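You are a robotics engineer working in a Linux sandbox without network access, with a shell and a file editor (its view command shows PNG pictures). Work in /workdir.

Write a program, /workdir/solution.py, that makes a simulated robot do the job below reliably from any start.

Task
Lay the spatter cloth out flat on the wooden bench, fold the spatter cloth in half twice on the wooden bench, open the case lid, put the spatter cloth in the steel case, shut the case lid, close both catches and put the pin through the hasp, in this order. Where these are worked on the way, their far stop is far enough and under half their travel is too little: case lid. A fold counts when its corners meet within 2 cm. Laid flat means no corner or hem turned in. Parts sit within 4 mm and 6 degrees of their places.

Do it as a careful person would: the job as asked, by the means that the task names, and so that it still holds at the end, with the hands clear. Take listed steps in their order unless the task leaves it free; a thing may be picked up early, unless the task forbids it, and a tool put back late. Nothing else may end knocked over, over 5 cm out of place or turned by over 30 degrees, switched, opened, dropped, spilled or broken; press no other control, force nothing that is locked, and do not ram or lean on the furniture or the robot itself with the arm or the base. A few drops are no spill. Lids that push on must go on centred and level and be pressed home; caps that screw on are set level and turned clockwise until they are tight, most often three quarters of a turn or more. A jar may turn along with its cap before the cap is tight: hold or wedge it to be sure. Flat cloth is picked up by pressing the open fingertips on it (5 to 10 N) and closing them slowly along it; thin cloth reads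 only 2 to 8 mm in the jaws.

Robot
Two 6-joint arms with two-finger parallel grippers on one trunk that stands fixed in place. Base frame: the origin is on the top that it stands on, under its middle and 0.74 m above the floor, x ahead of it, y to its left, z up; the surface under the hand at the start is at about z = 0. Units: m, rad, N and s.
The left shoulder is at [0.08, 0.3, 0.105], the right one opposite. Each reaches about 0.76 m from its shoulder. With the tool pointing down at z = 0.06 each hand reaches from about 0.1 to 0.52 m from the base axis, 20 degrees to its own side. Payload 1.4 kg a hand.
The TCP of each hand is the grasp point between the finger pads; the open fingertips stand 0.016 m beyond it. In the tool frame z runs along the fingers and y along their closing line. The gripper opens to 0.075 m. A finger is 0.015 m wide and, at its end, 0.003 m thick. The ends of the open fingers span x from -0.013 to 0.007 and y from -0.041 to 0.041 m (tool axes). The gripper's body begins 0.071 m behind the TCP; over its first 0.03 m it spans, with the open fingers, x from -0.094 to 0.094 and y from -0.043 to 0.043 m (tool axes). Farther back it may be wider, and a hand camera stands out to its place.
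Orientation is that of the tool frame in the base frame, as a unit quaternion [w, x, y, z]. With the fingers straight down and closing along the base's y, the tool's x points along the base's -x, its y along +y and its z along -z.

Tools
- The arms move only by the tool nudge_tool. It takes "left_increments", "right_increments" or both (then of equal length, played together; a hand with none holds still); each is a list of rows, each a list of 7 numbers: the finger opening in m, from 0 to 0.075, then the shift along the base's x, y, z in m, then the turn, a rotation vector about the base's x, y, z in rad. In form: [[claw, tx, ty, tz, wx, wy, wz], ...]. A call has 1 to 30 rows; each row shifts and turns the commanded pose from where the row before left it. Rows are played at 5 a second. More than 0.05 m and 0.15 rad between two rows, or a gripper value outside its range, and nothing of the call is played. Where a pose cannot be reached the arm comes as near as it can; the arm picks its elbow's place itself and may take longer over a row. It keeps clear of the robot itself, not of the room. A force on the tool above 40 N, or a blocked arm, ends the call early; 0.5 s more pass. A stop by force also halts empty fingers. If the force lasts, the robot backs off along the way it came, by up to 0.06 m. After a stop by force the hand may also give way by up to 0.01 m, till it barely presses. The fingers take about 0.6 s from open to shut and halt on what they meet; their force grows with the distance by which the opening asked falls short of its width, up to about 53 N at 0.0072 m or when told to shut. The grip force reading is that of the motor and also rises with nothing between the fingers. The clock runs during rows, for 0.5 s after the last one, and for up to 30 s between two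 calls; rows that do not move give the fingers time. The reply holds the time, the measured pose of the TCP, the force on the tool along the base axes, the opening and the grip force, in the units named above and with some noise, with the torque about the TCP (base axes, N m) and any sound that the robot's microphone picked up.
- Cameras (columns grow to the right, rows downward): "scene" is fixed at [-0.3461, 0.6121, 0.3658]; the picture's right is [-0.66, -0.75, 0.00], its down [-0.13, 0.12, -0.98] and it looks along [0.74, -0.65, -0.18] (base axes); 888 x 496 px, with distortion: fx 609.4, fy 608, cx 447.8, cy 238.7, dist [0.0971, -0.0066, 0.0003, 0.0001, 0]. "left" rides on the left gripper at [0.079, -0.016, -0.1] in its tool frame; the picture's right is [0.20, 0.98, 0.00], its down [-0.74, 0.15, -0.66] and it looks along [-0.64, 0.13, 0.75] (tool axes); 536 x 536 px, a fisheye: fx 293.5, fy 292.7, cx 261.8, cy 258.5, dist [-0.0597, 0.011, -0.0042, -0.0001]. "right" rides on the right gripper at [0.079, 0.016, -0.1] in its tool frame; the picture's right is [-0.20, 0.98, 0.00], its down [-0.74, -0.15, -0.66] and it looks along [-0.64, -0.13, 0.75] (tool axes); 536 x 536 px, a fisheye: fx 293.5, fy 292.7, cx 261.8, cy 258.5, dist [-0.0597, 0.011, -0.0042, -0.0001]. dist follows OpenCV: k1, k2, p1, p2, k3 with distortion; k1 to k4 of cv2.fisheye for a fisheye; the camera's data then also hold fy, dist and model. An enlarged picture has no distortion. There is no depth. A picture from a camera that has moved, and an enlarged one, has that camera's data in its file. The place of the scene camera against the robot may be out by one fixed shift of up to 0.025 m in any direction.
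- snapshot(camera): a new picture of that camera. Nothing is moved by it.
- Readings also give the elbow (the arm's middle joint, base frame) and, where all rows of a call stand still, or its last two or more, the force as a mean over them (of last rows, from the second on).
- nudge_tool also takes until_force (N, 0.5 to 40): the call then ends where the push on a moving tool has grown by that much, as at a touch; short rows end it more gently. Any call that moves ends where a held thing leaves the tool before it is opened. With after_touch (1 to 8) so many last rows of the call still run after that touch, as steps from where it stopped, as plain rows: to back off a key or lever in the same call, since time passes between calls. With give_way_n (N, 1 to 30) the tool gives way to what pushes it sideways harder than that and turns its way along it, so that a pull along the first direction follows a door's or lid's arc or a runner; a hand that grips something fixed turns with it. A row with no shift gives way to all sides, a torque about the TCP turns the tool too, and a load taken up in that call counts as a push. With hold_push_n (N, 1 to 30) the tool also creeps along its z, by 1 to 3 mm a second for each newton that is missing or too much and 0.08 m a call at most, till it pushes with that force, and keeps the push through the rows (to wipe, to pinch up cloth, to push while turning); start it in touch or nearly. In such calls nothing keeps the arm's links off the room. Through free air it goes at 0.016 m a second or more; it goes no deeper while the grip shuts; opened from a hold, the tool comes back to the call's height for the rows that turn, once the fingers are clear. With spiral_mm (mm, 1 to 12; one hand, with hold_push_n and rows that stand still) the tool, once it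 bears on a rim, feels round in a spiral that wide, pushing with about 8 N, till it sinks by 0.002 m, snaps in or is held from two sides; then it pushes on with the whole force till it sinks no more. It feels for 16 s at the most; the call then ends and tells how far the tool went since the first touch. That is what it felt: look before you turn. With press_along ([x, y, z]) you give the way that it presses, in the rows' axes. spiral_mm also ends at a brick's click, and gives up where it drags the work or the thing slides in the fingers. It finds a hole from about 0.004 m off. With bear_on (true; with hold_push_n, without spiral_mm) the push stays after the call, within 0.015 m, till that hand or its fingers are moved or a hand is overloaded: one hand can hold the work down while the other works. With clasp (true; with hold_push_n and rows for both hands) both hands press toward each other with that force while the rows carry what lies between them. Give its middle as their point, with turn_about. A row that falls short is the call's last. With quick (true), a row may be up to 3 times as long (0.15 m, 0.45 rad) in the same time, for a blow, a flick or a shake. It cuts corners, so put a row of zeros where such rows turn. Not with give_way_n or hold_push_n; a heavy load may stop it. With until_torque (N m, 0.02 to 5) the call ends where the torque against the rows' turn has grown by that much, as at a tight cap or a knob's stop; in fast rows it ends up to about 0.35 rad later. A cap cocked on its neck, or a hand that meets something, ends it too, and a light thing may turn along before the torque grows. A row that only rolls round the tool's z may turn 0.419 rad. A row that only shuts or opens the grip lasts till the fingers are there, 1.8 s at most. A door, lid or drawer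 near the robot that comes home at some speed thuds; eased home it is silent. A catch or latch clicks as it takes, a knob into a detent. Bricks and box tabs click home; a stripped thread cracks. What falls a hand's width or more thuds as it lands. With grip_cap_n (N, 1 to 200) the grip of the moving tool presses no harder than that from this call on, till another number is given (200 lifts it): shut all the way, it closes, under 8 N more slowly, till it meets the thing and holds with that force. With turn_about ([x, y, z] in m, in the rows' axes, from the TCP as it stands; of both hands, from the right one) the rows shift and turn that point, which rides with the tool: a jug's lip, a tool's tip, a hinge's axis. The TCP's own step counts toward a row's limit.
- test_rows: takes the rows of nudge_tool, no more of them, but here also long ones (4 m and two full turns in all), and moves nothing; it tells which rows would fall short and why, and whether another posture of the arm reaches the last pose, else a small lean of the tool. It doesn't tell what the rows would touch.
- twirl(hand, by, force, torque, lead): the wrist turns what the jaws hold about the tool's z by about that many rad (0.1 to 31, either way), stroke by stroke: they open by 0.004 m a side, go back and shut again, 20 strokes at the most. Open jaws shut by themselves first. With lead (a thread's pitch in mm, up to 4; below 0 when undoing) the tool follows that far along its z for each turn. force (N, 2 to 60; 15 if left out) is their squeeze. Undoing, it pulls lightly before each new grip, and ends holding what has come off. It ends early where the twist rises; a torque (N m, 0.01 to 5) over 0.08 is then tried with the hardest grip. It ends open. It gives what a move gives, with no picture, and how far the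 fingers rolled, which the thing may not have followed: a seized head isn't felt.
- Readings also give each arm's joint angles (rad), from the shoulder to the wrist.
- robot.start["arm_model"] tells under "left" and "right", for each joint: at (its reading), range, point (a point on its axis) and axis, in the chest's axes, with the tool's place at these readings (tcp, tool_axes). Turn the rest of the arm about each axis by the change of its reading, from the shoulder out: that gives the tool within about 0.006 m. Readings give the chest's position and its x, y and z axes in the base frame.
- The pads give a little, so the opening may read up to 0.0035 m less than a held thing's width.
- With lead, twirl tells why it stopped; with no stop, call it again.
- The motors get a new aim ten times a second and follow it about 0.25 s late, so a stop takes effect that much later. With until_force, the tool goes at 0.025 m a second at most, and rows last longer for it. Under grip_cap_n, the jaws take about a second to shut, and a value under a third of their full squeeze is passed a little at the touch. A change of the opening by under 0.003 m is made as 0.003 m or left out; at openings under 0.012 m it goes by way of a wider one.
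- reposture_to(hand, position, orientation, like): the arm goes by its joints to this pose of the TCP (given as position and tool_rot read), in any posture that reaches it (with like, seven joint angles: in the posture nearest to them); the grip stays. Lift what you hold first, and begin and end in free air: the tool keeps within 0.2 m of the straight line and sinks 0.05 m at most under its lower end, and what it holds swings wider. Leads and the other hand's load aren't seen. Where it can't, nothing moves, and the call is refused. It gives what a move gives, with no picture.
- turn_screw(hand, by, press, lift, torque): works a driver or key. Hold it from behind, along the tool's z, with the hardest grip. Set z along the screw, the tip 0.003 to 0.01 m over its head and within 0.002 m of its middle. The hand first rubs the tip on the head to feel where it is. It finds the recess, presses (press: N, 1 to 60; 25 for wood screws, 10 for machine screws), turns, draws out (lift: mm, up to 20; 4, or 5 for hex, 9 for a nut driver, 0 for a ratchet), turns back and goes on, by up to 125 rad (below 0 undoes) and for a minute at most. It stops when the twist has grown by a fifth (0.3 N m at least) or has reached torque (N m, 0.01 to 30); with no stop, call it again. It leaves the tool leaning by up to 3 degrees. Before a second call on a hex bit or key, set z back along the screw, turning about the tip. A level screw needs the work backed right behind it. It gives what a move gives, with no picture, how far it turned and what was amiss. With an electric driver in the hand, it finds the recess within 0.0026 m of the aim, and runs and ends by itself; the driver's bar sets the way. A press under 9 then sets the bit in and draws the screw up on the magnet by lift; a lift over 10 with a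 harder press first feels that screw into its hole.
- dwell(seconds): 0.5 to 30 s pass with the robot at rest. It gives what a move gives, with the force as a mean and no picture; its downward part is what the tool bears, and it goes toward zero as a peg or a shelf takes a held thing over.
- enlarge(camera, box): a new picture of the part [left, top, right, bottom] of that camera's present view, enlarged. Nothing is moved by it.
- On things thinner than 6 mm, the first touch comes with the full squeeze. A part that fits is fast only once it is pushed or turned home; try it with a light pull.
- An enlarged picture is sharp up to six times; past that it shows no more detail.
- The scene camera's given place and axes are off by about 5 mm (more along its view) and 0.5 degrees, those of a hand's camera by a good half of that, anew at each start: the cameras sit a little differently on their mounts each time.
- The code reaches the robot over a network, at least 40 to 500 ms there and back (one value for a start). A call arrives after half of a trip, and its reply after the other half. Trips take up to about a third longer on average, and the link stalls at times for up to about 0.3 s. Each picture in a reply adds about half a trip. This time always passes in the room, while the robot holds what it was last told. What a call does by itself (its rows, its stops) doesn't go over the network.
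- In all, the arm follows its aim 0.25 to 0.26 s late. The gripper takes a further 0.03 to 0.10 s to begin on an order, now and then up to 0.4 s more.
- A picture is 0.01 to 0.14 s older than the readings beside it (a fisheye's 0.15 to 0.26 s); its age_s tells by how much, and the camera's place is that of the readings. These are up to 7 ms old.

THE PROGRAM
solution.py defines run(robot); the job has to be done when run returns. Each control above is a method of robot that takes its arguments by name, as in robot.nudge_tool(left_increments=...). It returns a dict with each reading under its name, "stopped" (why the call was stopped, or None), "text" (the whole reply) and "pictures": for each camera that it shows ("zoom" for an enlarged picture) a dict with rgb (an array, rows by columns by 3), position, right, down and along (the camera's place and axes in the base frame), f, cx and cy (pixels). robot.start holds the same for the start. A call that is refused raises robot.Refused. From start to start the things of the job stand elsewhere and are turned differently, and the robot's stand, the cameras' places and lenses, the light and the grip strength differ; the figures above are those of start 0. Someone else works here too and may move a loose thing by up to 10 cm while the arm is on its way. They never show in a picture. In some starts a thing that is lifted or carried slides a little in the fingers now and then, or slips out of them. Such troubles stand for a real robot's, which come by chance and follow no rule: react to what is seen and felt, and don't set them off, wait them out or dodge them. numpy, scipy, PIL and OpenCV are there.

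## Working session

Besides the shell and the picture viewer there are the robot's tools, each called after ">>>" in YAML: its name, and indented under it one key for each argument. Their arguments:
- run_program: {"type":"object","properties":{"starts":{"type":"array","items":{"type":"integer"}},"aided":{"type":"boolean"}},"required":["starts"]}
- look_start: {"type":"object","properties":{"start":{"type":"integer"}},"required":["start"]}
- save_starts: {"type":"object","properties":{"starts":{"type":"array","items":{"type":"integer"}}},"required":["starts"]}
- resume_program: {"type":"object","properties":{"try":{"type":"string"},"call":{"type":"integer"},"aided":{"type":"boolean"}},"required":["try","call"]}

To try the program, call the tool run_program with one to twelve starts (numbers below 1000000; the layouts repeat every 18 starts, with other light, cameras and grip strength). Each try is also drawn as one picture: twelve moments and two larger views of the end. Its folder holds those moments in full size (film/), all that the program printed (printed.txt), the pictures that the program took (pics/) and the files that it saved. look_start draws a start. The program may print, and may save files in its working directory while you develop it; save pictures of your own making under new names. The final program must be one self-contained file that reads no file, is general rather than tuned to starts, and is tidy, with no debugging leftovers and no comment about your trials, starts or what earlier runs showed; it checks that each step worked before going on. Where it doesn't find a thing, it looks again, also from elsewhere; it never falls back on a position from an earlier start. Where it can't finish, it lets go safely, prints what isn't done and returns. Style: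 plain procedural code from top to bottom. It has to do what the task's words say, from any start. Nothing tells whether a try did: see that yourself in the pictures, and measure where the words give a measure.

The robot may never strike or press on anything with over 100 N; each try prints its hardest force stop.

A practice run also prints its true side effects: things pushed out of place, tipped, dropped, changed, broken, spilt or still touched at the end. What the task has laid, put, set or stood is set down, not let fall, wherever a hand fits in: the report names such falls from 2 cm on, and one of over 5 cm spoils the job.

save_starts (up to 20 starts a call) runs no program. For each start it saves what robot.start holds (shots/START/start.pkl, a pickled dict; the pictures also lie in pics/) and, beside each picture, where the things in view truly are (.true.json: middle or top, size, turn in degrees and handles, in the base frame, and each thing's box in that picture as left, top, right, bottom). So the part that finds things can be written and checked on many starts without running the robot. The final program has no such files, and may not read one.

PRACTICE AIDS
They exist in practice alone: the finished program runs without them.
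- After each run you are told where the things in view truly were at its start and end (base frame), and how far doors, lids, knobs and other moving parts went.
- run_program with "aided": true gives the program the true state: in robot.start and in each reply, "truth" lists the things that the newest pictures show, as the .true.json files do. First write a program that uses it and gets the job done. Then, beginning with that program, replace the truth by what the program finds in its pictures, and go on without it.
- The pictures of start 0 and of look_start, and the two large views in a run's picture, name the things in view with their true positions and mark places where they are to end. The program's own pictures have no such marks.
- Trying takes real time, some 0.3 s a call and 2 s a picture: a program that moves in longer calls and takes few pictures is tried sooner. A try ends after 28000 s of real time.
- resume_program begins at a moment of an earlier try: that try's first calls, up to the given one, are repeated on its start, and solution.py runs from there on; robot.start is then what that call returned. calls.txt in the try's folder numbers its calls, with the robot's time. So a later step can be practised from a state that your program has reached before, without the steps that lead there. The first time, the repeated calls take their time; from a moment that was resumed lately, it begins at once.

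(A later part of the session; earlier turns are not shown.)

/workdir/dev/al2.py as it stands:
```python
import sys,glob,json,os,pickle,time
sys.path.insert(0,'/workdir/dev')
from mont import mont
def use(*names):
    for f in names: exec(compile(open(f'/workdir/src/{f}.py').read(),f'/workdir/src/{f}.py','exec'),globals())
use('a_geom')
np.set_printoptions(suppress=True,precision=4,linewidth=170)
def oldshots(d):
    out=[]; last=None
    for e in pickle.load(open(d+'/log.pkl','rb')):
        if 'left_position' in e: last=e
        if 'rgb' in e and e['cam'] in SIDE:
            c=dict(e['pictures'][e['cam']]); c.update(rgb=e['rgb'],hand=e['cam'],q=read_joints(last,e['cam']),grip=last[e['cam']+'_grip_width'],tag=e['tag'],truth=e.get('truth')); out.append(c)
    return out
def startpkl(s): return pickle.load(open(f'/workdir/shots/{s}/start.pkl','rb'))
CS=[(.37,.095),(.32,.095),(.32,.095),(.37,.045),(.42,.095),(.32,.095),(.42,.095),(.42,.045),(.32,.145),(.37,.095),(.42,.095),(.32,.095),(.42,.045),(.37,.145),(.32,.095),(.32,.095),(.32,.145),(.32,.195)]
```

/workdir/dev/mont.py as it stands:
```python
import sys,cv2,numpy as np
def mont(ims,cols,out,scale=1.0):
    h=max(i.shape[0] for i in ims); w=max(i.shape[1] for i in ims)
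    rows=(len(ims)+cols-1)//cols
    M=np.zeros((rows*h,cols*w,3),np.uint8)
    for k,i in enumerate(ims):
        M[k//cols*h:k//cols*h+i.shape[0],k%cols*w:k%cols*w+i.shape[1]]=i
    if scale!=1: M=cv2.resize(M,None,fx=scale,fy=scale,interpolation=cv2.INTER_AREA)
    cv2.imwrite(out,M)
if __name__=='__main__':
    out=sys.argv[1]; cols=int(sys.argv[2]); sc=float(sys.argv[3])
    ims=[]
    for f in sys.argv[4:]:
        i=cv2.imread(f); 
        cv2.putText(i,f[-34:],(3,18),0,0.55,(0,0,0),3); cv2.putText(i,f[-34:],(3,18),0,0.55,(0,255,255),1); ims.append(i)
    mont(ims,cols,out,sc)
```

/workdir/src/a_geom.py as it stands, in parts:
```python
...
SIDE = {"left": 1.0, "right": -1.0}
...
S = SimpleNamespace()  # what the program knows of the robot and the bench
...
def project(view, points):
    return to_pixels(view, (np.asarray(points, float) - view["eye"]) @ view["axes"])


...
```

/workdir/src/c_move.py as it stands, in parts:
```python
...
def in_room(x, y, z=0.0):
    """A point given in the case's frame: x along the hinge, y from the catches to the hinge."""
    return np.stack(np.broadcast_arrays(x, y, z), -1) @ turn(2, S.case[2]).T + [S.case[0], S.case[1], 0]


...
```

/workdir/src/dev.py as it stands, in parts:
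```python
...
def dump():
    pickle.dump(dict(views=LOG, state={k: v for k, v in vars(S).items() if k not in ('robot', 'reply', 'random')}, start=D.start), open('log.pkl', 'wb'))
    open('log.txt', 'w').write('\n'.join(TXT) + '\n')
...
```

>>> run_program:
  starts: [0,1,2,3,4,7,8,9,10,12,13,17]
  aided: true

```text
start 0: the program ran to its end; ended at 115 s after 64 calls; force stops 0; side effects: none; picture: runs/008_start0/film.png
truly, at the start (base frame, m): spatter cloth middle [0.361, -0.178, 0.016], its own corners [[0.397, -0.097, 0.001], [0.461, -0.24, 0.001], [0.394, -0.152, 0.048], [0.254, -0.112, 0.001]], 30% lying open; wooden bench top [0.295, 0.2, 0.0], turned 90.0 degrees; case lid middle [0.37, 0.088, 0.054], turned to -0.0 degrees (shut 0.0, open 102.0); steel case top [0.37, 0.095, 0.004], turned 0.0 degrees; locking pin middle [0.114, 0.11, 0.008], turned 70.0 degrees; bracket rib middle [0.435, 0.34, 0.041], turned -90.0 degrees; clamp nut middle [0.345, 0.332, 0.022], turned -90.0 degrees; clamp strap middle [0.375, 0.39, 0.025], turned -90.0 degrees; clamp nut middle [0.27, 0.332, 0.022], turned -90.0 degrees; clamp strap middle [0.375, 0.446, 0.025], turned -90.0 degrees; box leaflet middle [0.589, -0.31, 0.133], turned -90.0 degrees; heel pin middle [0.26, 0.39, 0.025], turned -90.0 degrees; stop pin middle [0.2, 0.334, 0.035], turned -90.0 degrees; heel pin middle [0.26, 0.446, 0.025], turned -90.0 degrees; tee weld sample middle [0.295, -0.465, 0.022], turned -90.0 degrees; steel case middle [0.356, 0.083, 0.025], turned 0.0 degrees
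truly, at the end (base frame, m): spatter cloth middle [0.361, -0.178, 0.016], its own corners [[0.397, -0.097, 0.001], [0.461, -0.24, 0.001], [0.394, -0.152, 0.048], [0.254, -0.112, 0.001]], 30% lying open; wooden bench top [0.295, 0.2, 0.0], turned 90.0 degrees; case lid middle [0.37, 0.088, 0.054], turned to -0.0 degrees (shut 0.0, open 102.0); steel case top [0.37, 0.095, 0.004], turned 0.0 degrees; locking pin middle [0.114, 0.11, 0.008], turned 70.0 degrees; near case catch middle [0.3, -0.053, 0.03], turned to 50.0 degrees (shut 0.0, open 50.0); far case catch middle [0.44, -0.053, 0.03], turned to 50.0 degrees (shut 0.0, open 50.0); butt weld sample middle [0.21, -0.439, 0.018], turned -90.0 degrees; tee weld sample middle [0.295, -0.465, 0.022], turned -90.0 degrees; lap weld sample middle [0.21, -0.502, 0.018], turned -90.0 degrees; steel case middle [0.356, 0.083, 0.025], turned 0.0 degrees; corner weld sample middle [0.295, -0.545, 0.022], turned -90.0 degrees; pipe weld sample middle [0.21, -0.568, 0.022], turned -90.0 degrees; box leaflet middle [0.589, -0.31, 0.133], turned -90.0 degrees; clamp nut middle [0.345, 0.332, 0.022], turned -90.0 degrees
truly, parts that move: case lid turns from 0 (shut) to 102 (open) degrees: -0 at the start, -0 to -0 on the way, -0 at the end; near case catch turns from 0 (shut) to 50 (open) degrees: 50 at the start, 50 to 50 on the way, 50 at the end; far case catch turns from 0 (shut) to 50 (open) degrees: 50 at the start, 50 to 50 on the way, 50 at the end

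start 1: the program ran to its end; ended at 117 s after 63 calls; force stops 0; side effects: none; picture: runs/008_start1/film.png
truly, at the start (base frame, m): spatter cloth middle [0.239, -0.253, 0.018], its own corners [[0.292, -0.187, 0.001], [0.304, -0.342, 0.001], [0.251, -0.241, 0.054], [0.171, -0.159, 0.001]], 29% lying open; wooden bench top [0.245, 0.2, 0.0], turned 90.0 degrees; case lid middle [0.32, 0.088, 0.054], turned to -0.0 degrees (shut 0.0, open 102.0); steel case top [0.32, 0.095, 0.004], turned 0.0 degrees; locking pin middle [0.138, 0.087, 0.008], turned -28.0 degrees; bracket rib middle [0.385, 0.34, 0.041], turned -90.0 degrees; box leaflet middle [0.539, -0.31, 0.133], turned -90.0 degrees; clamp nut middle [0.295, 0.332, 0.022], turned -90.0 degrees; clamp strap middle [0.325, 0.39, 0.025], turned -90.0 degrees; clamp strap middle [0.325, 0.446, 0.025], turned -90.0 degrees; clamp nut middle [0.22, 0.332, 0.022], turned -90.0 degrees; heel pin middle [0.21, 0.39, 0.025], turned -90.0 degrees; steel case middle [0.306, 0.083, 0.025], turned 0.0 degrees; tee weld sample middle [0.245, -0.465, 0.022], turned -90.0 degrees; heel pin middle [0.21, 0.446, 0.025], turned -90.0 degrees; far case catch middle [0.39, -0.053, 0.03], turned to 50.0 degrees (shut 0.0, open 50.0)
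truly, at the end (base frame, m): spatter cloth middle [0.239, -0.253, 0.018], its own corners [[0.292, -0.187, 0.001], [0.304, -0.342, 0.001], [0.251, -0.241, 0.054], [0.171, -0.159, 0.001]], 29% lying open; wooden bench top [0.245, 0.2, 0.0], turned 90.0 degrees; case lid middle [0.32, 0.088, 0.054], turned to -0.0 degrees (shut 0.0, open 102.0); locking pin middle [0.138, 0.087, 0.008], turned -28.0 degrees; near case catch middle [0.25, -0.053, 0.03], turned to 50.0 degrees (shut 0.0, open 50.0); far case catch middle [0.39, -0.053, 0.03], turned to 50.0 degrees (shut 0.0, open 50.0); tee weld sample middle [0.245, -0.465, 0.022], turned -90.0 degrees; butt weld sample middle [0.16, -0.439, 0.018], turned -90.0 degrees; steel case middle [0.306, 0.083, 0.025], turned 0.0 degrees; lap weld sample middle [0.16, -0.502, 0.018], turned -90.0 degrees; box leaflet middle [0.539, -0.31, 0.133], turned -90.0 degrees; corner weld sample middle [0.245, -0.545, 0.022], turned -90.0 degrees; pipe weld sample middle [0.16, -0.568, 0.022], turned -90.0 degrees; clamp nut middle [0.295, 0.332, 0.022], turned -90.0 degrees; clamp nut middle [0.22, 0.332, 0.022], turned -90.0 degrees
truly, parts that move: case lid turns from 0 (shut) to 102 (open) degrees: -0 at the start, -0 to -0 on the way, -0 at the end; far case catch turns from 0 (shut) to 50 (open) degrees: 50 at the start, 50 to 50 on the way, 50 at the end; near case catch turns from 0 (shut) to 50 (open) degrees: 50 at the start, 50 to 50 on the way, 50 at the end

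start 2: the program ran to its end; ended at 102 s after 64 calls; force stops 0; side effects: none; picture: runs/008_start2/film.png
truly, at the start (base frame, m): spatter cloth middle [0.256, -0.228, 0.018], its own corners [[0.28, -0.148, 0.001], [0.352, -0.274, 0.001], [0.302, -0.223, 0.034], [0.147, -0.174, 0.001]], 28% lying open; wooden bench top [0.245, 0.2, 0.0], turned 90.0 degrees; case lid middle [0.32, 0.088, 0.054], turned to -0.0 degrees (shut 0.0, open 102.0); steel case top [0.32, 0.095, 0.004], turned 0.0 degrees; locking pin middle [0.157, -0.052, 0.008], turned -169.0 degrees; bracket rib middle [0.385, 0.34, 0.041], turned -90.0 degrees; box leaflet middle [0.539, -0.31, 0.133], turned -90.0 degrees; clamp nut middle [0.295, 0.332, 0.022], turned -90.0 degrees; clamp strap middle [0.325, 0.39, 0.025], turned -90.0 degrees; clamp strap middle [0.325, 0.446, 0.025], turned -90.0 degrees; clamp nut middle [0.22, 0.332, 0.022], turned -90.0 degrees; heel pin middle [0.21, 0.39, 0.025], turned -90.0 degrees; steel case middle [0.306, 0.083, 0.025], turned 0.0 degrees; tee weld sample middle [0.245, -0.465, 0.022], turned -90.0 degrees; heel pin middle [0.21, 0.446, 0.025], turned -90.0 degrees; far case catch middle [0.39, -0.053, 0.03], turned to 50.0 degrees (shut 0.0, open 50.0)
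truly, at the end (base frame, m): spatter cloth middle [0.256, -0.228, 0.018], its own corners [[0.28, -0.148, 0.001], [0.352, -0.274, 0.001], [0.302, -0.223, 0.034], [0.147, -0.174, 0.001]], 28% lying open; wooden bench top [0.245, 0.2, 0.0], turned 90.0 degrees; case lid middle [0.32, 0.088, 0.054], turned to -0.0 degrees (shut 0.0, open 102.0); locking pin middle [0.157, -0.052, 0.008], turned -169.0 degrees; near case catch middle [0.25, -0.053, 0.03], turned to 50.0 degrees (shut 0.0, open 50.0); far case catch middle [0.39, -0.053, 0.03], turned to 50.0 degrees (shut 0.0, open 50.0); tee weld sample middle [0.245, -0.465, 0.022], turned -90.0 degrees; butt weld sample middle [0.16, -0.439, 0.018], turned -90.0 degrees; steel case middle [0.306, 0.083, 0.025], turned 0.0 degrees; lap weld sample middle [0.16, -0.502, 0.018], turned -90.0 degrees; corner weld sample middle [0.245, -0.545, 0.022], turned -90.0 degrees; box leaflet middle [0.539, -0.31, 0.133], turned -90.0 degrees; pipe weld sample middle [0.16, -0.568, 0.022], turned -90.0 degrees; clamp nut middle [0.295, 0.332, 0.022], turned -90.0 degrees; clamp nut middle [0.22, 0.332, 0.022], turned -90.0 degrees; stop pin middle [0.15, 0.334, 0.035], turned -90.0 degrees
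truly, parts that move: case lid turns from 0 (shut) to 102 (open) degrees: -0 at the start, -0 to -0 on the way, -0 at the end; far case catch turns from 0 (shut) to 50 (open) degrees: 50 at the start, 50 to 50 on the way, 50 at the end; near case catch turns from 0 (shut) to 50 (open) degrees: 50 at the start, 50 to 50 on the way, 50 at the end

start 3: the program ran to its end; ended at 116 s after 63 calls; force stops 0; side effects: none; picture: runs/008_start3/film.png
truly, at the start (base frame, m): spatter cloth middle [0.31, -0.273, 0.018], its own corners [[0.346, -0.193, 0.001], [0.409, -0.331, 0.001], [0.328, -0.26, 0.047], [0.194, -0.226, 0.001]], 29% lying open; wooden bench top [0.295, 0.15, 0.0], turned 90.0 degrees; case lid middle [0.37, 0.038, 0.054], turned to -0.0 degrees (shut 0.0, open 102.0); steel case top [0.37, 0.045, 0.004], turned 0.0 degrees; locking pin middle [0.133, 0.003, 0.008], turned -171.0 degrees; bracket rib middle [0.435, 0.29, 0.041], turned -90.0 degrees; clamp strap middle [0.375, 0.34, 0.025], turned -90.0 degrees; clamp nut middle [0.345, 0.282, 0.022], turned -90.0 degrees; clamp strap middle [0.375, 0.396, 0.025], turned -90.0 degrees; clamp nut middle [0.27, 0.282, 0.022], turned -90.0 degrees; heel pin middle [0.26, 0.34, 0.025], turned -90.0 degrees; heel pin middle [0.26, 0.396, 0.025], turned -90.0 degrees; box leaflet middle [0.589, -0.36, 0.133], turned -90.0 degrees; stop pin middle [0.2, 0.284, 0.035], turned -90.0 degrees; stop pin middle [0.2, 0.34, 0.035], turned -90.0 degrees; far case catch middle [0.44, -0.103, 0.03], turned to 50.0 degrees (shut 0.0, open 50.0)
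truly, at the end (base frame, m): spatter cloth middle [0.31, -0.273, 0.018], its own corners [[0.346, -0.193, 0.001], [0.409, -0.331, 0.001], [0.328, -0.26, 0.047], [0.194, -0.226, 0.001]], 29% lying open; wooden bench top [0.295, 0.15, 0.0], turned 90.0 degrees; case lid middle [0.37, 0.038, 0.054], turned to -0.0 degrees (shut 0.0, open 102.0); steel case top [0.37, 0.045, 0.004], turned 0.0 degrees; locking pin middle [0.133, 0.003, 0.008], turned -171.0 degrees; near case catch middle [0.3, -0.103, 0.03], turned to 50.0 degrees (shut 0.0, open 50.0); far case catch middle [0.44, -0.103, 0.03], turned to 50.0 degrees (shut 0.0, open 50.0); butt weld sample middle [0.21, -0.489, 0.018], turned -90.0 degrees; steel case middle [0.356, 0.033, 0.025], turned 0.0 degrees; tee weld sample middle [0.295, -0.515, 0.022], turned -90.0 degrees; lap weld sample middle [0.21, -0.552, 0.018], turned -90.0 degrees; corner weld sample middle [0.295, -0.595, 0.022], turned -90.0 degrees; box leaflet middle [0.589, -0.36, 0.133], turned -90.0 degrees; pipe weld sample middle [0.21, -0.618, 0.022], turned -90.0 degrees; clamp nut middle [0.345, 0.282, 0.022], turned -90.0 degrees; clamp nut middle [0.27, 0.282, 0.022], turned -90.0 degrees
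truly, parts that move: case lid turns from 0 (shut) to 102 (open) degrees: -0 at the start, -0 to -0 on the way, -0 at the end; far case catch turns from 0 (shut) to 50 (open) degrees: 50 at the start, 50 to 50 on the way, 50 at the end; near case catch turns from 0 (shut) to 50 (open) degrees: 50 at the start, 50 to 50 on the way, 50 at the end

start 4: the program ran to its end; ended at 111 s after 63 calls; force stops 0; side effects: none; picture: runs/008_start4/film.png
truly, at the start (base frame, m): spatter cloth middle [0.399, -0.202, 0.018], its own corners [[0.433, -0.127, 0.005], [0.494, -0.268, 0.001], [0.456, -0.222, 0.032], [0.278, -0.161, 0.001]], 29% lying open; wooden bench top [0.345, 0.2, 0.0], turned 90.0 degrees; case lid middle [0.42, 0.088, 0.054], turned to -0.0 degrees (shut 0.0, open 102.0); locking pin middle [0.189, 0.137, 0.008], turned 63.0 degrees; clamp nut middle [0.395, 0.332, 0.022], turned -90.0 degrees; bracket rib middle [0.485, 0.34, 0.041], turned -90.0 degrees; clamp nut middle [0.32, 0.332, 0.022], turned -90.0 degrees; clamp strap middle [0.425, 0.39, 0.025], turned -90.0 degrees; heel pin middle [0.31, 0.39, 0.025], turned -90.0 degrees; stop pin middle [0.25, 0.334, 0.035], turned -90.0 degrees; clamp strap middle [0.425, 0.446, 0.025], turned -90.0 degrees; stop pin middle [0.25, 0.39, 0.035], turned -90.0 degrees; heel pin middle [0.31, 0.446, 0.025], turned -90.0 degrees; tee weld sample middle [0.345, -0.465, 0.022], turned -90.0 degrees; butt weld sample middle [0.26, -0.439, 0.018], turned -90.0 degrees; stop pin middle [0.25, 0.446, 0.035], turned -90.0 degrees
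truly, at the end (base frame, m): spatter cloth middle [0.399, -0.202, 0.018], its own corners [[0.433, -0.127, 0.005], [0.494, -0.268, 0.001], [0.456, -0.222, 0.032], [0.278, -0.161, 0.001]], 29% lying open; wooden bench top [0.345, 0.2, 0.0], turned 90.0 degrees; case lid middle [0.42, 0.088, 0.054], turned to -0.0 degrees (shut 0.0, open 102.0); locking pin middle [0.189, 0.137, 0.008], turned 63.0 degrees; near case catch middle [0.35, -0.053, 0.03], turned to 50.0 degrees (shut 0.0, open 50.0); butt weld sample middle [0.26, -0.439, 0.018], turned -90.0 degrees; far case catch middle [0.49, -0.053, 0.03], turned to 50.0 degrees (shut 0.0, open 50.0); tee weld sample middle [0.345, -0.465, 0.022], turned -90.0 degrees; lap weld sample middle [0.26, -0.502, 0.018], turned -90.0 degrees; steel case middle [0.406, 0.083, 0.025], turned 0.0 degrees; corner weld sample middle [0.345, -0.545, 0.022], turned -90.0 degrees; pipe weld sample middle [0.26, -0.568, 0.022], turned -90.0 degrees; box leaflet middle [0.639, -0.31, 0.133], turned -90.0 degrees; clamp nut middle [0.395, 0.332, 0.022], turned -90.0 degrees; clamp nut middle [0.32, 0.332, 0.022], turned -90.0 degrees; stop pin middle [0.25, 0.334, 0.035], turned -90.0 degrees
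truly, parts that move: case lid turns from 0 (shut) to 102 (open) degrees: -0 at the start, -0 to -0 on the way, -0 at the end; near case catch turns from 0 (shut) to 50 (open) degrees: 50 at the start, 50 to 50 on the way, 50 at the end; far case catch turns from 0 (shut) to 50 (open) degrees: 50 at the start, 50 to 50 on the way, 50 at the end

start 7: the program ran to its end; ended at 106 s after 65 calls; force stops 0; side effects: none; picture: runs/008_start7/film.png
truly, at the start (base frame, m): spatter cloth middle [0.381, -0.283, 0.021], its own corners [[0.446, -0.232, 0.002], [0.417, -0.383, 0.001], [0.398, -0.347, 0.066], [0.313, -0.163, 0.004]], 28% lying open; wooden bench top [0.345, 0.15, 0.0], turned 90.0 degrees; case lid middle [0.42, 0.038, 0.054], turned to -0.0 degrees (shut 0.0, open 102.0); steel case top [0.42, 0.045, 0.004], turned 0.0 degrees; locking pin middle [0.248, 0.154, 0.008], turned 152.0 degrees; clamp nut middle [0.395, 0.282, 0.022], turned -90.0 degrees; clamp strap middle [0.425, 0.34, 0.025], turned -90.0 degrees; bracket rib middle [0.485, 0.29, 0.041], turned -90.0 degrees; clamp nut middle [0.32, 0.282, 0.022], turned -90.0 degrees; heel pin middle [0.31, 0.34, 0.025], turned -90.0 degrees; clamp strap middle [0.425, 0.396, 0.025], turned -90.0 degrees; heel pin middle [0.31, 0.396, 0.025], turned -90.0 degrees; stop pin middle [0.25, 0.284, 0.035], turned -90.0 degrees; stop pin middle [0.25, 0.34, 0.035], turned -90.0 degrees; stop pin middle [0.25, 0.396, 0.035], turned -90.0 degrees; near case catch middle [0.35, -0.103, 0.03], turned to 50.0 degrees (shut 0.0, open 50.0)
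truly, at the end (base frame, m): spatter cloth middle [0.381, -0.283, 0.021], its own corners [[0.446, -0.232, 0.002], [0.417, -0.383, 0.001], [0.398, -0.347, 0.066], [0.313, -0.163, 0.004]], 28% lying open; case lid middle [0.42, 0.038, 0.054], turned to -0.0 degrees (shut 0.0, open 102.0); locking pin middle [0.248, 0.154, 0.008], turned 152.0 degrees; near case catch middle [0.35, -0.103, 0.03], turned to 50.0 degrees (shut 0.0, open 50.0); far case catch middle [0.49, -0.103, 0.03], turned to 50.0 degrees (shut 0.0, open 50.0); butt weld sample middle [0.26, -0.489, 0.018], turned -90.0 degrees; steel case middle [0.406, 0.033, 0.025], turned 0.0 degrees; tee weld sample middle [0.345, -0.515, 0.022], turned -90.0 degrees; lap weld sample middle [0.26, -0.552, 0.018], turned -90.0 degrees; corner weld sample middle [0.345, -0.595, 0.022], turned -90.0 degrees; pipe weld sample middle [0.26, -0.618, 0.022], turned -90.0 degrees; box leaflet middle [0.639, -0.36, 0.133], turned -90.0 degrees; clamp nut middle [0.395, 0.282, 0.022], turned -90.0 degrees; clamp nut middle [0.32, 0.282, 0.022], turned -90.0 degrees; stop pin middle [0.25, 0.284, 0.035], turned -90.0 degrees
truly, parts that move: case lid turns from 0 (shut) to 102 (open) degrees: -0 at the start, -0 to -0 on the way, -0 at the end; near case catch turns from 0 (shut) to 50 (open) degrees: 50 at the start, 50 to 50 on the way, 50 at the end; far case catch turns from 0 (shut) to 50 (open) degrees: 50 at the start, 50 to 50 on the way, 50 at the end

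start 8: the program ran to its end; ended at 108 s after 65 calls; force stops 0; side effects: none; picture: runs/008_start8/film.png
truly, at the start (base frame, m): spatter cloth middle [0.272, -0.174, 0.015], its own corners [[0.309, -0.096, 0.001], [0.373, -0.231, 0.002], [0.261, -0.129, 0.036], [0.171, -0.112, 0.001]], 30% lying open; wooden bench top [0.245, 0.25, 0.0], turned 90.0 degrees; case lid middle [0.32, 0.138, 0.054], turned to -0.0 degrees (shut 0.0, open 102.0); steel case top [0.32, 0.145, 0.004], turned 0.0 degrees; locking pin middle [0.156, 0.009, 0.008], turned -34.0 degrees; bracket rib middle [0.385, 0.39, 0.041], turned -90.0 degrees; box leaflet middle [0.539, -0.26, 0.133], turned -90.0 degrees; clamp nut middle [0.295, 0.382, 0.022], turned -90.0 degrees; clamp strap middle [0.325, 0.44, 0.025], turned -90.0 degrees; steel case middle [0.306, 0.133, 0.025], turned 0.0 degrees; clamp nut middle [0.22, 0.382, 0.022], turned -90.0 degrees; tee weld sample middle [0.245, -0.415, 0.022], turned -90.0 degrees; clamp strap middle [0.325, 0.496, 0.025], turned -90.0 degrees; heel pin middle [0.21, 0.44, 0.025], turned -90.0 degrees; corner weld sample middle [0.245, -0.495, 0.022], turned -90.0 degrees; stop pin middle [0.15, 0.384, 0.035], turned -90.0 degrees
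truly, at the end (base frame, m): spatter cloth middle [0.272, -0.174, 0.015], its own corners [[0.309, -0.096, 0.001], [0.373, -0.231, 0.002], [0.261, -0.129, 0.036], [0.171, -0.112, 0.001]], 30% lying open; wooden bench top [0.245, 0.25, 0.0], turned 90.0 degrees; case lid middle [0.32, 0.138, 0.054], turned to -0.0 degrees (shut 0.0, open 102.0); locking pin middle [0.156, 0.009, 0.008], turned -34.0 degrees; near case catch middle [0.25, -0.003, 0.03], turned to 50.0 degrees (shut 0.0, open 50.0); tee weld sample middle [0.245, -0.415, 0.022], turned -90.0 degrees; far case catch middle [0.39, -0.003, 0.03], turned to 50.0 degrees (shut 0.0, open 50.0); butt weld sample middle [0.16, -0.389, 0.018], turned -90.0 degrees; lap weld sample middle [0.16, -0.452, 0.018], turned -90.0 degrees; corner weld sample middle [0.245, -0.495, 0.022], turned -90.0 degrees; steel case middle [0.306, 0.133, 0.025], turned 0.0 degrees; pipe weld sample middle [0.16, -0.518, 0.022], turned -90.0 degrees; box leaflet middle [0.539, -0.26, 0.133], turned -90.0 degrees; clamp nut middle [0.295, 0.382, 0.022], turned -90.0 degrees; clamp nut middle [0.22, 0.382, 0.022], turned -90.0 degrees
truly, parts that move: case lid turns from 0 (shut) to 102 (open) degrees: -0 at the start, -0 to -0 on the way, -0 at the end; near case catch turns from 0 (shut) to 50 (open) degrees: 50 at the start, 50 to 50 on the way, 50 at the end; far case catch turns from 0 (shut) to 50 (open) degrees: 50 at the start, 50 to 50 on the way, 50 at the end

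start 9: the program ran to its end; ended at 110 s after 64 calls; force stops 0; side effects: none; picture: runs/008_start9/film.png
truly, at the start (base frame, m): spatter cloth middle [0.333, -0.223, 0.017], its own corners [[0.349, -0.159, 0.001], [0.426, -0.289, 0.001], [0.328, -0.169, 0.022], [0.223, -0.171, 0.001]], 27% lying open; wooden bench top [0.295, 0.2, 0.0], turned 90.0 degrees; case lid middle [0.37, 0.088, 0.054], turned to -0.0 degrees (shut 0.0, open 102.0); steel case top [0.37, 0.095, 0.004], turned 0.0 degrees; locking pin middle [0.316, -0.084, 0.008], turned -116.0 degrees; bracket rib middle [0.435, 0.34, 0.041], turned -90.0 degrees; clamp nut middle [0.345, 0.332, 0.022], turned -90.0 degrees; clamp strap middle [0.375, 0.39, 0.025], turned -90.0 degrees; clamp nut middle [0.27, 0.332, 0.022], turned -90.0 degrees; clamp strap middle [0.375, 0.446, 0.025], turned -90.0 degrees; heel pin middle [0.26, 0.39, 0.025], turned -90.0 degrees; box leaflet middle [0.589, -0.31, 0.133], turned -90.0 degrees; stop pin middle [0.2, 0.334, 0.035], turned -90.0 degrees; heel pin middle [0.26, 0.446, 0.025], turned -90.0 degrees; tee weld sample middle [0.295, -0.465, 0.022], turned -90.0 degrees; stop pin middle [0.2, 0.39, 0.035], turned -90.0 degrees
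truly, at the end (base frame, m): spatter cloth middle [0.333, -0.223, 0.017], its own corners [[0.349, -0.159, 0.001], [0.426, -0.289, 0.001], [0.328, -0.169, 0.022], [0.223, -0.171, 0.001]], 27% lying open; case lid middle [0.37, 0.088, 0.054], turned to -0.0 degrees (shut 0.0, open 102.0); steel case top [0.37, 0.095, 0.004], turned 0.0 degrees; locking pin middle [0.316, -0.084, 0.008], turned -116.0 degrees; near case catch middle [0.3, -0.053, 0.03], turned to 50.0 degrees (shut 0.0, open 50.0); butt weld sample middle [0.21, -0.439, 0.018], turned -90.0 degrees; far case catch middle [0.44, -0.053, 0.03], turned to 50.0 degrees (shut 0.0, open 50.0); tee weld sample middle [0.295, -0.465, 0.022], turned -90.0 degrees; lap weld sample middle [0.21, -0.502, 0.018], turned -90.0 degrees; steel case middle [0.356, 0.083, 0.025], turned 0.0 degrees; corner weld sample middle [0.295, -0.545, 0.022], turned -90.0 degrees; pipe weld sample middle [0.21, -0.568, 0.022], turned -90.0 degrees; box leaflet middle [0.589, -0.31, 0.133], turned -90.0 degrees
truly, parts that move: case lid turns from 0 (shut) to 102 (open) degrees: -0 at the start, -0 to -0 on the way, -0 at the end; near case catch turns from 0 (shut) to 50 (open) degrees: 50 at the start, 50 to 50 on the way, 50 at the end; far case catch turns from 0 (shut) to 50 (open) degrees: 50 at the start, 50 to 50 on the way, 50 at the end

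start 10: the program ran to its end; ended at 118 s after 66 calls; force stops 0; side effects: none; picture: runs/008_start10/film.png
truly, at the start (base frame, m): spatter cloth middle [0.332, -0.211, 0.019], its own corners [[0.383, -0.148, 0.001], [0.397, -0.301, 0.001], [0.374, -0.216, 0.053], [0.266, -0.121, 0.001]], 27% lying open; wooden bench top [0.345, 0.2, 0.0], turned 90.0 degrees; case lid middle [0.42, 0.088, 0.054], turned to -0.0 degrees (shut 0.0, open 102.0); steel case top [0.42, 0.095, 0.004], turned 0.0 degrees; clamp nut middle [0.395, 0.332, 0.022], turned -90.0 degrees; bracket rib middle [0.485, 0.34, 0.041], turned -90.0 degrees; clamp nut middle [0.32, 0.332, 0.022], turned -90.0 degrees; clamp strap middle [0.425, 0.39, 0.025], turned -90.0 degrees; heel pin middle [0.31, 0.39, 0.025], turned -90.0 degrees; stop pin middle [0.25, 0.334, 0.035], turned -90.0 degrees; clamp strap middle [0.425, 0.446, 0.025], turned -90.0 degrees; stop pin middle [0.25, 0.39, 0.035], turned -90.0 degrees; heel pin middle [0.31, 0.446, 0.025], turned -90.0 degrees; tee weld sample middle [0.345, -0.465, 0.022], turned -90.0 degrees; butt weld sample middle [0.26, -0.439, 0.018], turned -90.0 degrees; stop pin middle [0.25, 0.446, 0.035], turned -90.0 degrees
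truly, at the end (base frame, m): spatter cloth middle [0.332, -0.211, 0.019], its own corners [[0.383, -0.148, 0.001], [0.397, -0.301, 0.001], [0.374, -0.216, 0.053], [0.266, -0.121, 0.001]], 27% lying open; wooden bench top [0.345, 0.2, 0.0], turned 90.0 degrees; case lid middle [0.42, 0.088, 0.054], turned to -0.0 degrees (shut 0.0, open 102.0); locking pin middle [0.121, 0.057, 0.008], turned 117.0 degrees; near case catch middle [0.35, -0.053, 0.03], turned to 50.0 degrees (shut 0.0, open 50.0); butt weld sample middle [0.26, -0.439, 0.018], turned -90.0 degrees; far case catch middle [0.49, -0.053, 0.03], turned to 50.0 degrees (shut 0.0, open 50.0); tee weld sample middle [0.345, -0.465, 0.022], turned -90.0 degrees; lap weld sample middle [0.26, -0.502, 0.018], turned -90.0 degrees; steel case middle [0.406, 0.083, 0.025], turned 0.0 degrees; corner weld sample middle [0.345, -0.545, 0.022], turned -90.0 degrees; pipe weld sample middle [0.26, -0.568, 0.022], turned -90.0 degrees; box leaflet middle [0.639, -0.31, 0.133], turned -90.0 degrees; clamp nut middle [0.395, 0.332, 0.022], turned -90.0 degrees; clamp nut middle [0.32, 0.332, 0.022], turned -90.0 degrees
truly, parts that move: case lid turns from 0 (shut) to 102 (open) degrees: -0 at the start, -0 to -0 on the way, -0 at the end; near case catch turns from 0 (shut) to 50 (open) degrees: 50 at the start, 50 to 50 on the way, 50 at the end; far case catch turns from 0 (shut) to 50 (open) degrees: 50 at the start, 50 to 50 on the way, 50 at the end

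start 12: the program ran to its end; ended at 121 s after 63 calls; force stops 0; side effects: none; picture: runs/008_start12/film.png
truly, at the start (base frame, m): spatter cloth middle [0.366, -0.316, 0.015], its own corners [[0.4, -0.227, 0.001], [0.465, -0.373, 0.002], [0.353, -0.283, 0.035], [0.268, -0.251, 0.001]], 31% lying open; wooden bench top [0.345, 0.15, 0.0], turned 90.0 degrees; case lid middle [0.42, 0.038, 0.054], turned to -0.0 degrees (shut 0.0, open 102.0); steel case top [0.42, 0.045, 0.004], turned 0.0 degrees; locking pin middle [0.244, 0.079, 0.008], turned 52.0 degrees; clamp nut middle [0.395, 0.282, 0.022], turned -90.0 degrees; clamp strap middle [0.425, 0.34, 0.025], turned -90.0 degrees; bracket rib middle [0.485, 0.29, 0.041], turned -90.0 degrees; clamp nut middle [0.32, 0.282, 0.022], turned -90.0 degrees; heel pin middle [0.31, 0.34, 0.025], turned -90.0 degrees; clamp strap middle [0.425, 0.396, 0.025], turned -90.0 degrees; heel pin middle [0.31, 0.396, 0.025], turned -90.0 degrees; stop pin middle [0.25, 0.284, 0.035], turned -90.0 degrees; stop pin middle [0.25, 0.34, 0.035], turned -90.0 degrees; stop pin middle [0.25, 0.396, 0.035], turned -90.0 degrees; near case catch middle [0.35, -0.103, 0.03], turned to 50.0 degrees (shut 0.0, open 50.0)
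truly, at the end (base frame, m): spatter cloth middle [0.366, -0.316, 0.015], its own corners [[0.4, -0.227, 0.001], [0.465, -0.373, 0.002], [0.353, -0.283, 0.035], [0.268, -0.251, 0.001]], 31% lying open; case lid middle [0.42, 0.038, 0.054], turned to -0.0 degrees (shut 0.0, open 102.0); locking pin middle [0.244, 0.079, 0.008], turned 52.0 degrees; near case catch middle [0.35, -0.103, 0.03], turned to 50.0 degrees (shut 0.0, open 50.0); far case catch middle [0.49, -0.103, 0.03], turned to 50.0 degrees (shut 0.0, open 50.0); butt weld sample middle [0.26, -0.489, 0.018], turned -90.0 degrees; steel case middle [0.406, 0.033, 0.025], turned 0.0 degrees; tee weld sample middle [0.345, -0.515, 0.022], turned -90.0 degrees; lap weld sample middle [0.26, -0.552, 0.018], turned -90.0 degrees; corner weld sample middle [0.345, -0.595, 0.022], turned -90.0 degrees; pipe weld sample middle [0.26, -0.618, 0.022], turned -90.0 degrees; box leaflet middle [0.639, -0.36, 0.133], turned -90.0 degrees
truly, parts that move: case lid turns from 0 (shut) to 102 (open) degrees: -0 at the start, -0 to -0 on the way, -0 at the end; near case catch turns from 0 (shut) to 50 (open) degrees: 50 at the start, 50 to 50 on the way, 50 at the end; far case catch turns from 0 (shut) to 50 (open) degrees: 50 at the start, 50 to 50 on the way, 50 at the end

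start 13: the program ran to its end; ended at 110 s after 64 calls; force stops 0; side effects: none; picture: runs/008_start13/film.png
truly, at the start (base frame, m): spatter cloth middle [0.361, -0.21, 0.019], its own corners [[0.395, -0.155, 0.001], [0.424, -0.295, 0.001], [0.381, -0.17, 0.022], [0.274, -0.135, 0.001]], 24% lying open; wooden bench top [0.295, 0.25, 0.0], turned 90.0 degrees; case lid middle [0.37, 0.138, 0.054], turned to -0.0 degrees (shut 0.0, open 102.0); steel case top [0.37, 0.145, 0.004], turned 0.0 degrees; locking pin middle [0.31, -0.034, 0.008], turned -85.0 degrees; bracket rib middle [0.435, 0.39, 0.041], turned -90.0 degrees; clamp nut middle [0.345, 0.382, 0.022], turned -90.0 degrees; clamp strap middle [0.375, 0.44, 0.025], turned -90.0 degrees; clamp nut middle [0.27, 0.382, 0.022], turned -90.0 degrees; tee weld sample middle [0.295, -0.415, 0.022], turned -90.0 degrees; steel case middle [0.356, 0.133, 0.025], turned 0.0 degrees; box leaflet middle [0.589, -0.26, 0.133], turned -90.0 degrees; heel pin middle [0.26, 0.44, 0.025], turned -90.0 degrees; clamp strap middle [0.375, 0.496, 0.025], turned -90.0 degrees; butt weld sample middle [0.21, -0.389, 0.018], turned -90.0 degrees; stop pin middle [0.2, 0.384, 0.035], turned -90.0 degrees
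truly, at the end (base frame, m): spatter cloth middle [0.361, -0.21, 0.019], its own corners [[0.395, -0.155, 0.001], [0.424, -0.295, 0.001], [0.381, -0.17, 0.022], [0.274, -0.135, 0.001]], 24% lying open; wooden bench top [0.295, 0.25, 0.0], turned 90.0 degrees; case lid middle [0.37, 0.138, 0.054], turned to -0.0 degrees (shut 0.0, open 102.0); locking pin middle [0.31, -0.034, 0.008], turned -85.0 degrees; near case catch middle [0.3, -0.003, 0.03], turned to 50.0 degrees (shut 0.0, open 50.0); butt weld sample middle [0.21, -0.389, 0.018], turned -90.0 degrees; tee weld sample middle [0.295, -0.415, 0.022], turned -90.0 degrees; lap weld sample middle [0.21, -0.452, 0.018], turned -90.0 degrees; far case catch middle [0.44, -0.003, 0.03], turned to 50.0 degrees (shut 0.0, open 50.0); corner weld sample middle [0.295, -0.495, 0.022], turned -90.0 degrees; pipe weld sample middle [0.21, -0.518, 0.022], turned -90.0 degrees; steel case middle [0.356, 0.133, 0.025], turned 0.0 degrees; box leaflet middle [0.589, -0.26, 0.133], turned -90.0 degrees
truly, parts that move: case lid turns from 0 (shut) to 102 (open) degrees: -0 at the start, -0 to -0 on the way, -0 at the end; near case catch turns from 0 (shut) to 50 (open) degrees: 50 at the start, 50 to 50 on the way, 50 at the end; far case catch turns from 0 (shut) to 50 (open) degrees: 50 at the start, 50 to 50 on the way, 50 at the end

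start 17: the program ran to its end; ended at 121 s after 64 calls; force stops 0; side effects: none; picture: runs/008_start17/film.png
truly, at the start (base frame, m): spatter cloth middle [0.3, -0.147, 0.019], its own corners [[0.337, -0.094, 0.001], [0.374, -0.229, 0.001], [0.361, -0.15, 0.062], [0.203, -0.057, 0.001]], 27% lying open; wooden bench top [0.245, 0.3, 0.0], turned 90.0 degrees; case lid middle [0.32, 0.188, 0.054], turned to -0.0 degrees (shut 0.0, open 102.0); steel case top [0.32, 0.195, 0.004], turned 0.0 degrees; locking pin middle [0.078, 0.104, 0.008], turned -110.0 degrees; bracket rib middle [0.385, 0.44, 0.041], turned -90.0 degrees; box leaflet middle [0.539, -0.21, 0.133], turned -90.0 degrees; steel case middle [0.306, 0.183, 0.025], turned 0.0 degrees; clamp nut middle [0.295, 0.432, 0.022], turned -90.0 degrees; tee weld sample middle [0.245, -0.365, 0.022], turned -90.0 degrees; clamp strap middle [0.325, 0.49, 0.025], turned -90.0 degrees; corner weld sample middle [0.245, -0.445, 0.022], turned -90.0 degrees; clamp nut middle [0.22, 0.432, 0.022], turned -90.0 degrees; far case catch middle [0.39, 0.047, 0.03], turned to 50.0 degrees (shut 0.0, open 50.0); butt weld sample middle [0.16, -0.339, 0.018], turned -90.0 degrees; clamp strap middle [0.325, 0.546, 0.025], turned -90.0 degrees
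truly, at the end (base frame, m): spatter cloth middle [0.3, -0.147, 0.019], its own corners [[0.337, -0.094, 0.001], [0.374, -0.229, 0.001], [0.361, -0.15, 0.062], [0.203, -0.057, 0.001]], 27% lying open; case lid middle [0.32, 0.188, 0.054], turned to -0.0 degrees (shut 0.0, open 102.0); locking pin middle [0.078, 0.104, 0.008], turned -110.0 degrees; tee weld sample middle [0.245, -0.365, 0.022], turned -90.0 degrees; butt weld sample middle [0.16, -0.339, 0.018], turned -90.0 degrees; near case catch middle [0.25, 0.047, 0.03], turned to 50.0 degrees (shut 0.0, open 50.0); corner weld sample middle [0.245, -0.445, 0.022], turned -90.0 degrees; lap weld sample middle [0.16, -0.402, 0.018], turned -90.0 degrees; far case catch middle [0.39, 0.047, 0.03], turned to 50.0 degrees (shut 0.0, open 50.0); pipe weld sample middle [0.16, -0.468, 0.022], turned -90.0 degrees; box leaflet middle [0.539, -0.21, 0.133], turned -90.0 degrees; steel case middle [0.306, 0.183, 0.025], turned 0.0 degrees
truly, parts that move: case lid turns from 0 (shut) to 102 (open) degrees: -0 at the start, -0 to -0 on the way, -0 at the end; far case catch turns from 0 (shut) to 50 (open) degrees: 50 at the start, 50 to 50 on the way, 50 at the end; near case catch turns from 0 (shut) to 50 (open) degrees: 50 at the start, 50 to 50 on the way, 50 at the end
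```

```bash
cd /workdir/dev; cat >> al2.py <<'EOF'
def load(run,s=None):
    d=glob.glob(f'/workdir/runs/{run:03d}_*' if s is None else f'/workdir/runs/{run:03d}_start{s}')[0]
    L=pickle.load(open(d+'/log.pkl','rb'))
    for v in L['views']: v['rgb']=cv2.imdecode(v['png'],-1)
    vars(S).update(L['state']); S.random=np.random.default_rng(0)
    return L['views']
def bgr(v,label=''):
    im=v['rgb'][...,::-1].copy()
    if label: cv2.putText(im,str(label),(3,20),0,0.6,(0,0,0),4); cv2.putText(im,str(label),(3,20),0,0.6,(0,255,255),1)
    return im
def dots(im,v,P,col=(255,0,255),r=2):
    for u in project(v,np.reshape(P,(-1,3))):
        if np.isfinite(u).all() and abs(u).max()<5000: cv2.circle(im,tuple(u.round().astype(int)),r,col,-1)
    return im
EOF
cat > savecal.py <<'EOF'
exec(open('/workdir/dev/al2.py').read())
cal=pickle.load(open('cal2.pkl','rb')) if os.path.exists('cal2.pkl') else {}
for d in sorted(glob.glob(f'/workdir/runs/{int(sys.argv[1]):03d}_start*')):
    s=int(d.split('start')[1]); L=pickle.load(open(d+'/log.pkl','rb'))['state']
    cal[s]=dict(key=startpkl(s)['pictures']['scene']['position'].tolist(),case=L['case'].round(5).tolist(),**{h:L['errors'][h].round(5).tolist() for h in SIDE})
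    print(s,((L['case']-[*CS[s%18],0])*1000).round(1),[l.strip()[-45:] for l in open(d+'/log.txt') if 'left over' in l],open(d+'/log.txt').readlines()[-1][:20],*[np.degrees(L['errors'][h][15:]).round(1) for h in SIDE])
pickle.dump(cal,open('cal2.pkl','wb'))
EOF
python savecal.py 8; grep -h "\[.*\] .*[a-z]\{5,\} [a-z]\{3,\} [a-z]\{3,\}" ../runs/008_start*/log.txt | grep -v "left over" | cut -c1-260 | head
cat > t6.py <<'EOF'
exec(open('/workdir/dev/al2.py').read()); use('b_calib','c_move')
ims=[]
for s in (0,1,9,13):
    V=load(8,s)
    for v in V[-7:-6]+V[-4:-1]:
        im=bgr(v,s); T=v['truth']; off=np.r_[S.case[:2],0]
        f=lambda p:in_room(*(np.array(p)-[*CS[s],0]).T)
        dots(im,v,f(T['spatter cloth']['own_corners']))
        if 'locking pin' in T: dots(im,v,f(T['locking pin']['centre']),(255,0,0))
        dots(im,v,in_room(0,-0.1265,0.054),(0,0,255))
        ims.append(im[:400])
mont(ims,4,'a.png',0.9)
EOF
python t6.py
```

```text
0 [ 2.5  0.2 16.2] ['52,0.0162] left over [0.5706,0.831,2.0303] 20'] [64 t=114 w=183]   v [ 0.4 -1.3] [-0.3 -0.8]
1 [1.1 0.4 1.6] ['4,0.0016] left over [0.4685,1.0364,2.4704] 20'] [63 t=116 w=173]   v [ 0.  -0.7] [-0.3 -0.5]
10 [ 3.5 -0.1  2.3] ['9,0.0023] left over [0.5634,1.0582,2.1023] 20'] [66 t=118 w=179]   v [ 0.1 -0.6] [-0.6 -1.2]
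12 [-0.9 -0.2 -0.2] [',-0.0002] left over [0.4644,0.8781,1.5591] 20'] [63 t=120 w=174]   v [ 0.1 -0.4] [-0.3 -0.9]
13 [ 4.  -1.1 -5.7] ['39,-0.0057] left over [0.415,1.1273,8.745] 20'] [64 t=109 w=163]   v [ 0.1 -1. ] [-0.1 -0.5]
17 [ 0.4  1.5 -3.7] [',-0.0037] left over [0.4653,0.9403,9.3961] 20'] [64 t=120 w=187]   v [ 0.3 -1.3] [-0.5 -0.3]
2 [0.1 0.4 7.2] ['4,0.0072] left over [0.4417,0.6886,3.3113] 20'] [64 t=102 w=169]   v [-0.  -0.6] [-0.2 -1.3]
3 [ 1.5 -1.8 -6.5] [',-0.0065] left over [0.5283,1.1357,2.5254] 20'] [63 t=115 w=180]   v [0.1 0.2] [-0.1 -1.2]
4 [ 3.3 -0.5  0.6] ['5,0.0006] left over [0.5104,0.9087,2.1993] 20'] [63 t=111 w=163]   v [ 0.1 -0.4] [-0.2 -1.1]
7 [ 1.8 -1.1 -2.4] [',-0.0024] left over [0.5482,0.7913,1.8509] 20'] [65 t=106 w=173]   v [-0.2 -1.8] [-0.3 -1. ]
8 [ 1.7 -0.5 -2. ] ['5,-0.002] left over [0.6224,1.0385,1.2763] 20'] [65 t=108 w=172]   v [ 0.1 -0.2] [-0.2 -0.6]
9 [ 3.5 -0.5  4.2] ['5,0.0042] left over [0.6408,1.2268,5.0063] 20'] [64 t=109 w=164]   v [-0.1 -0.5] [-0.4 -1.1]
```

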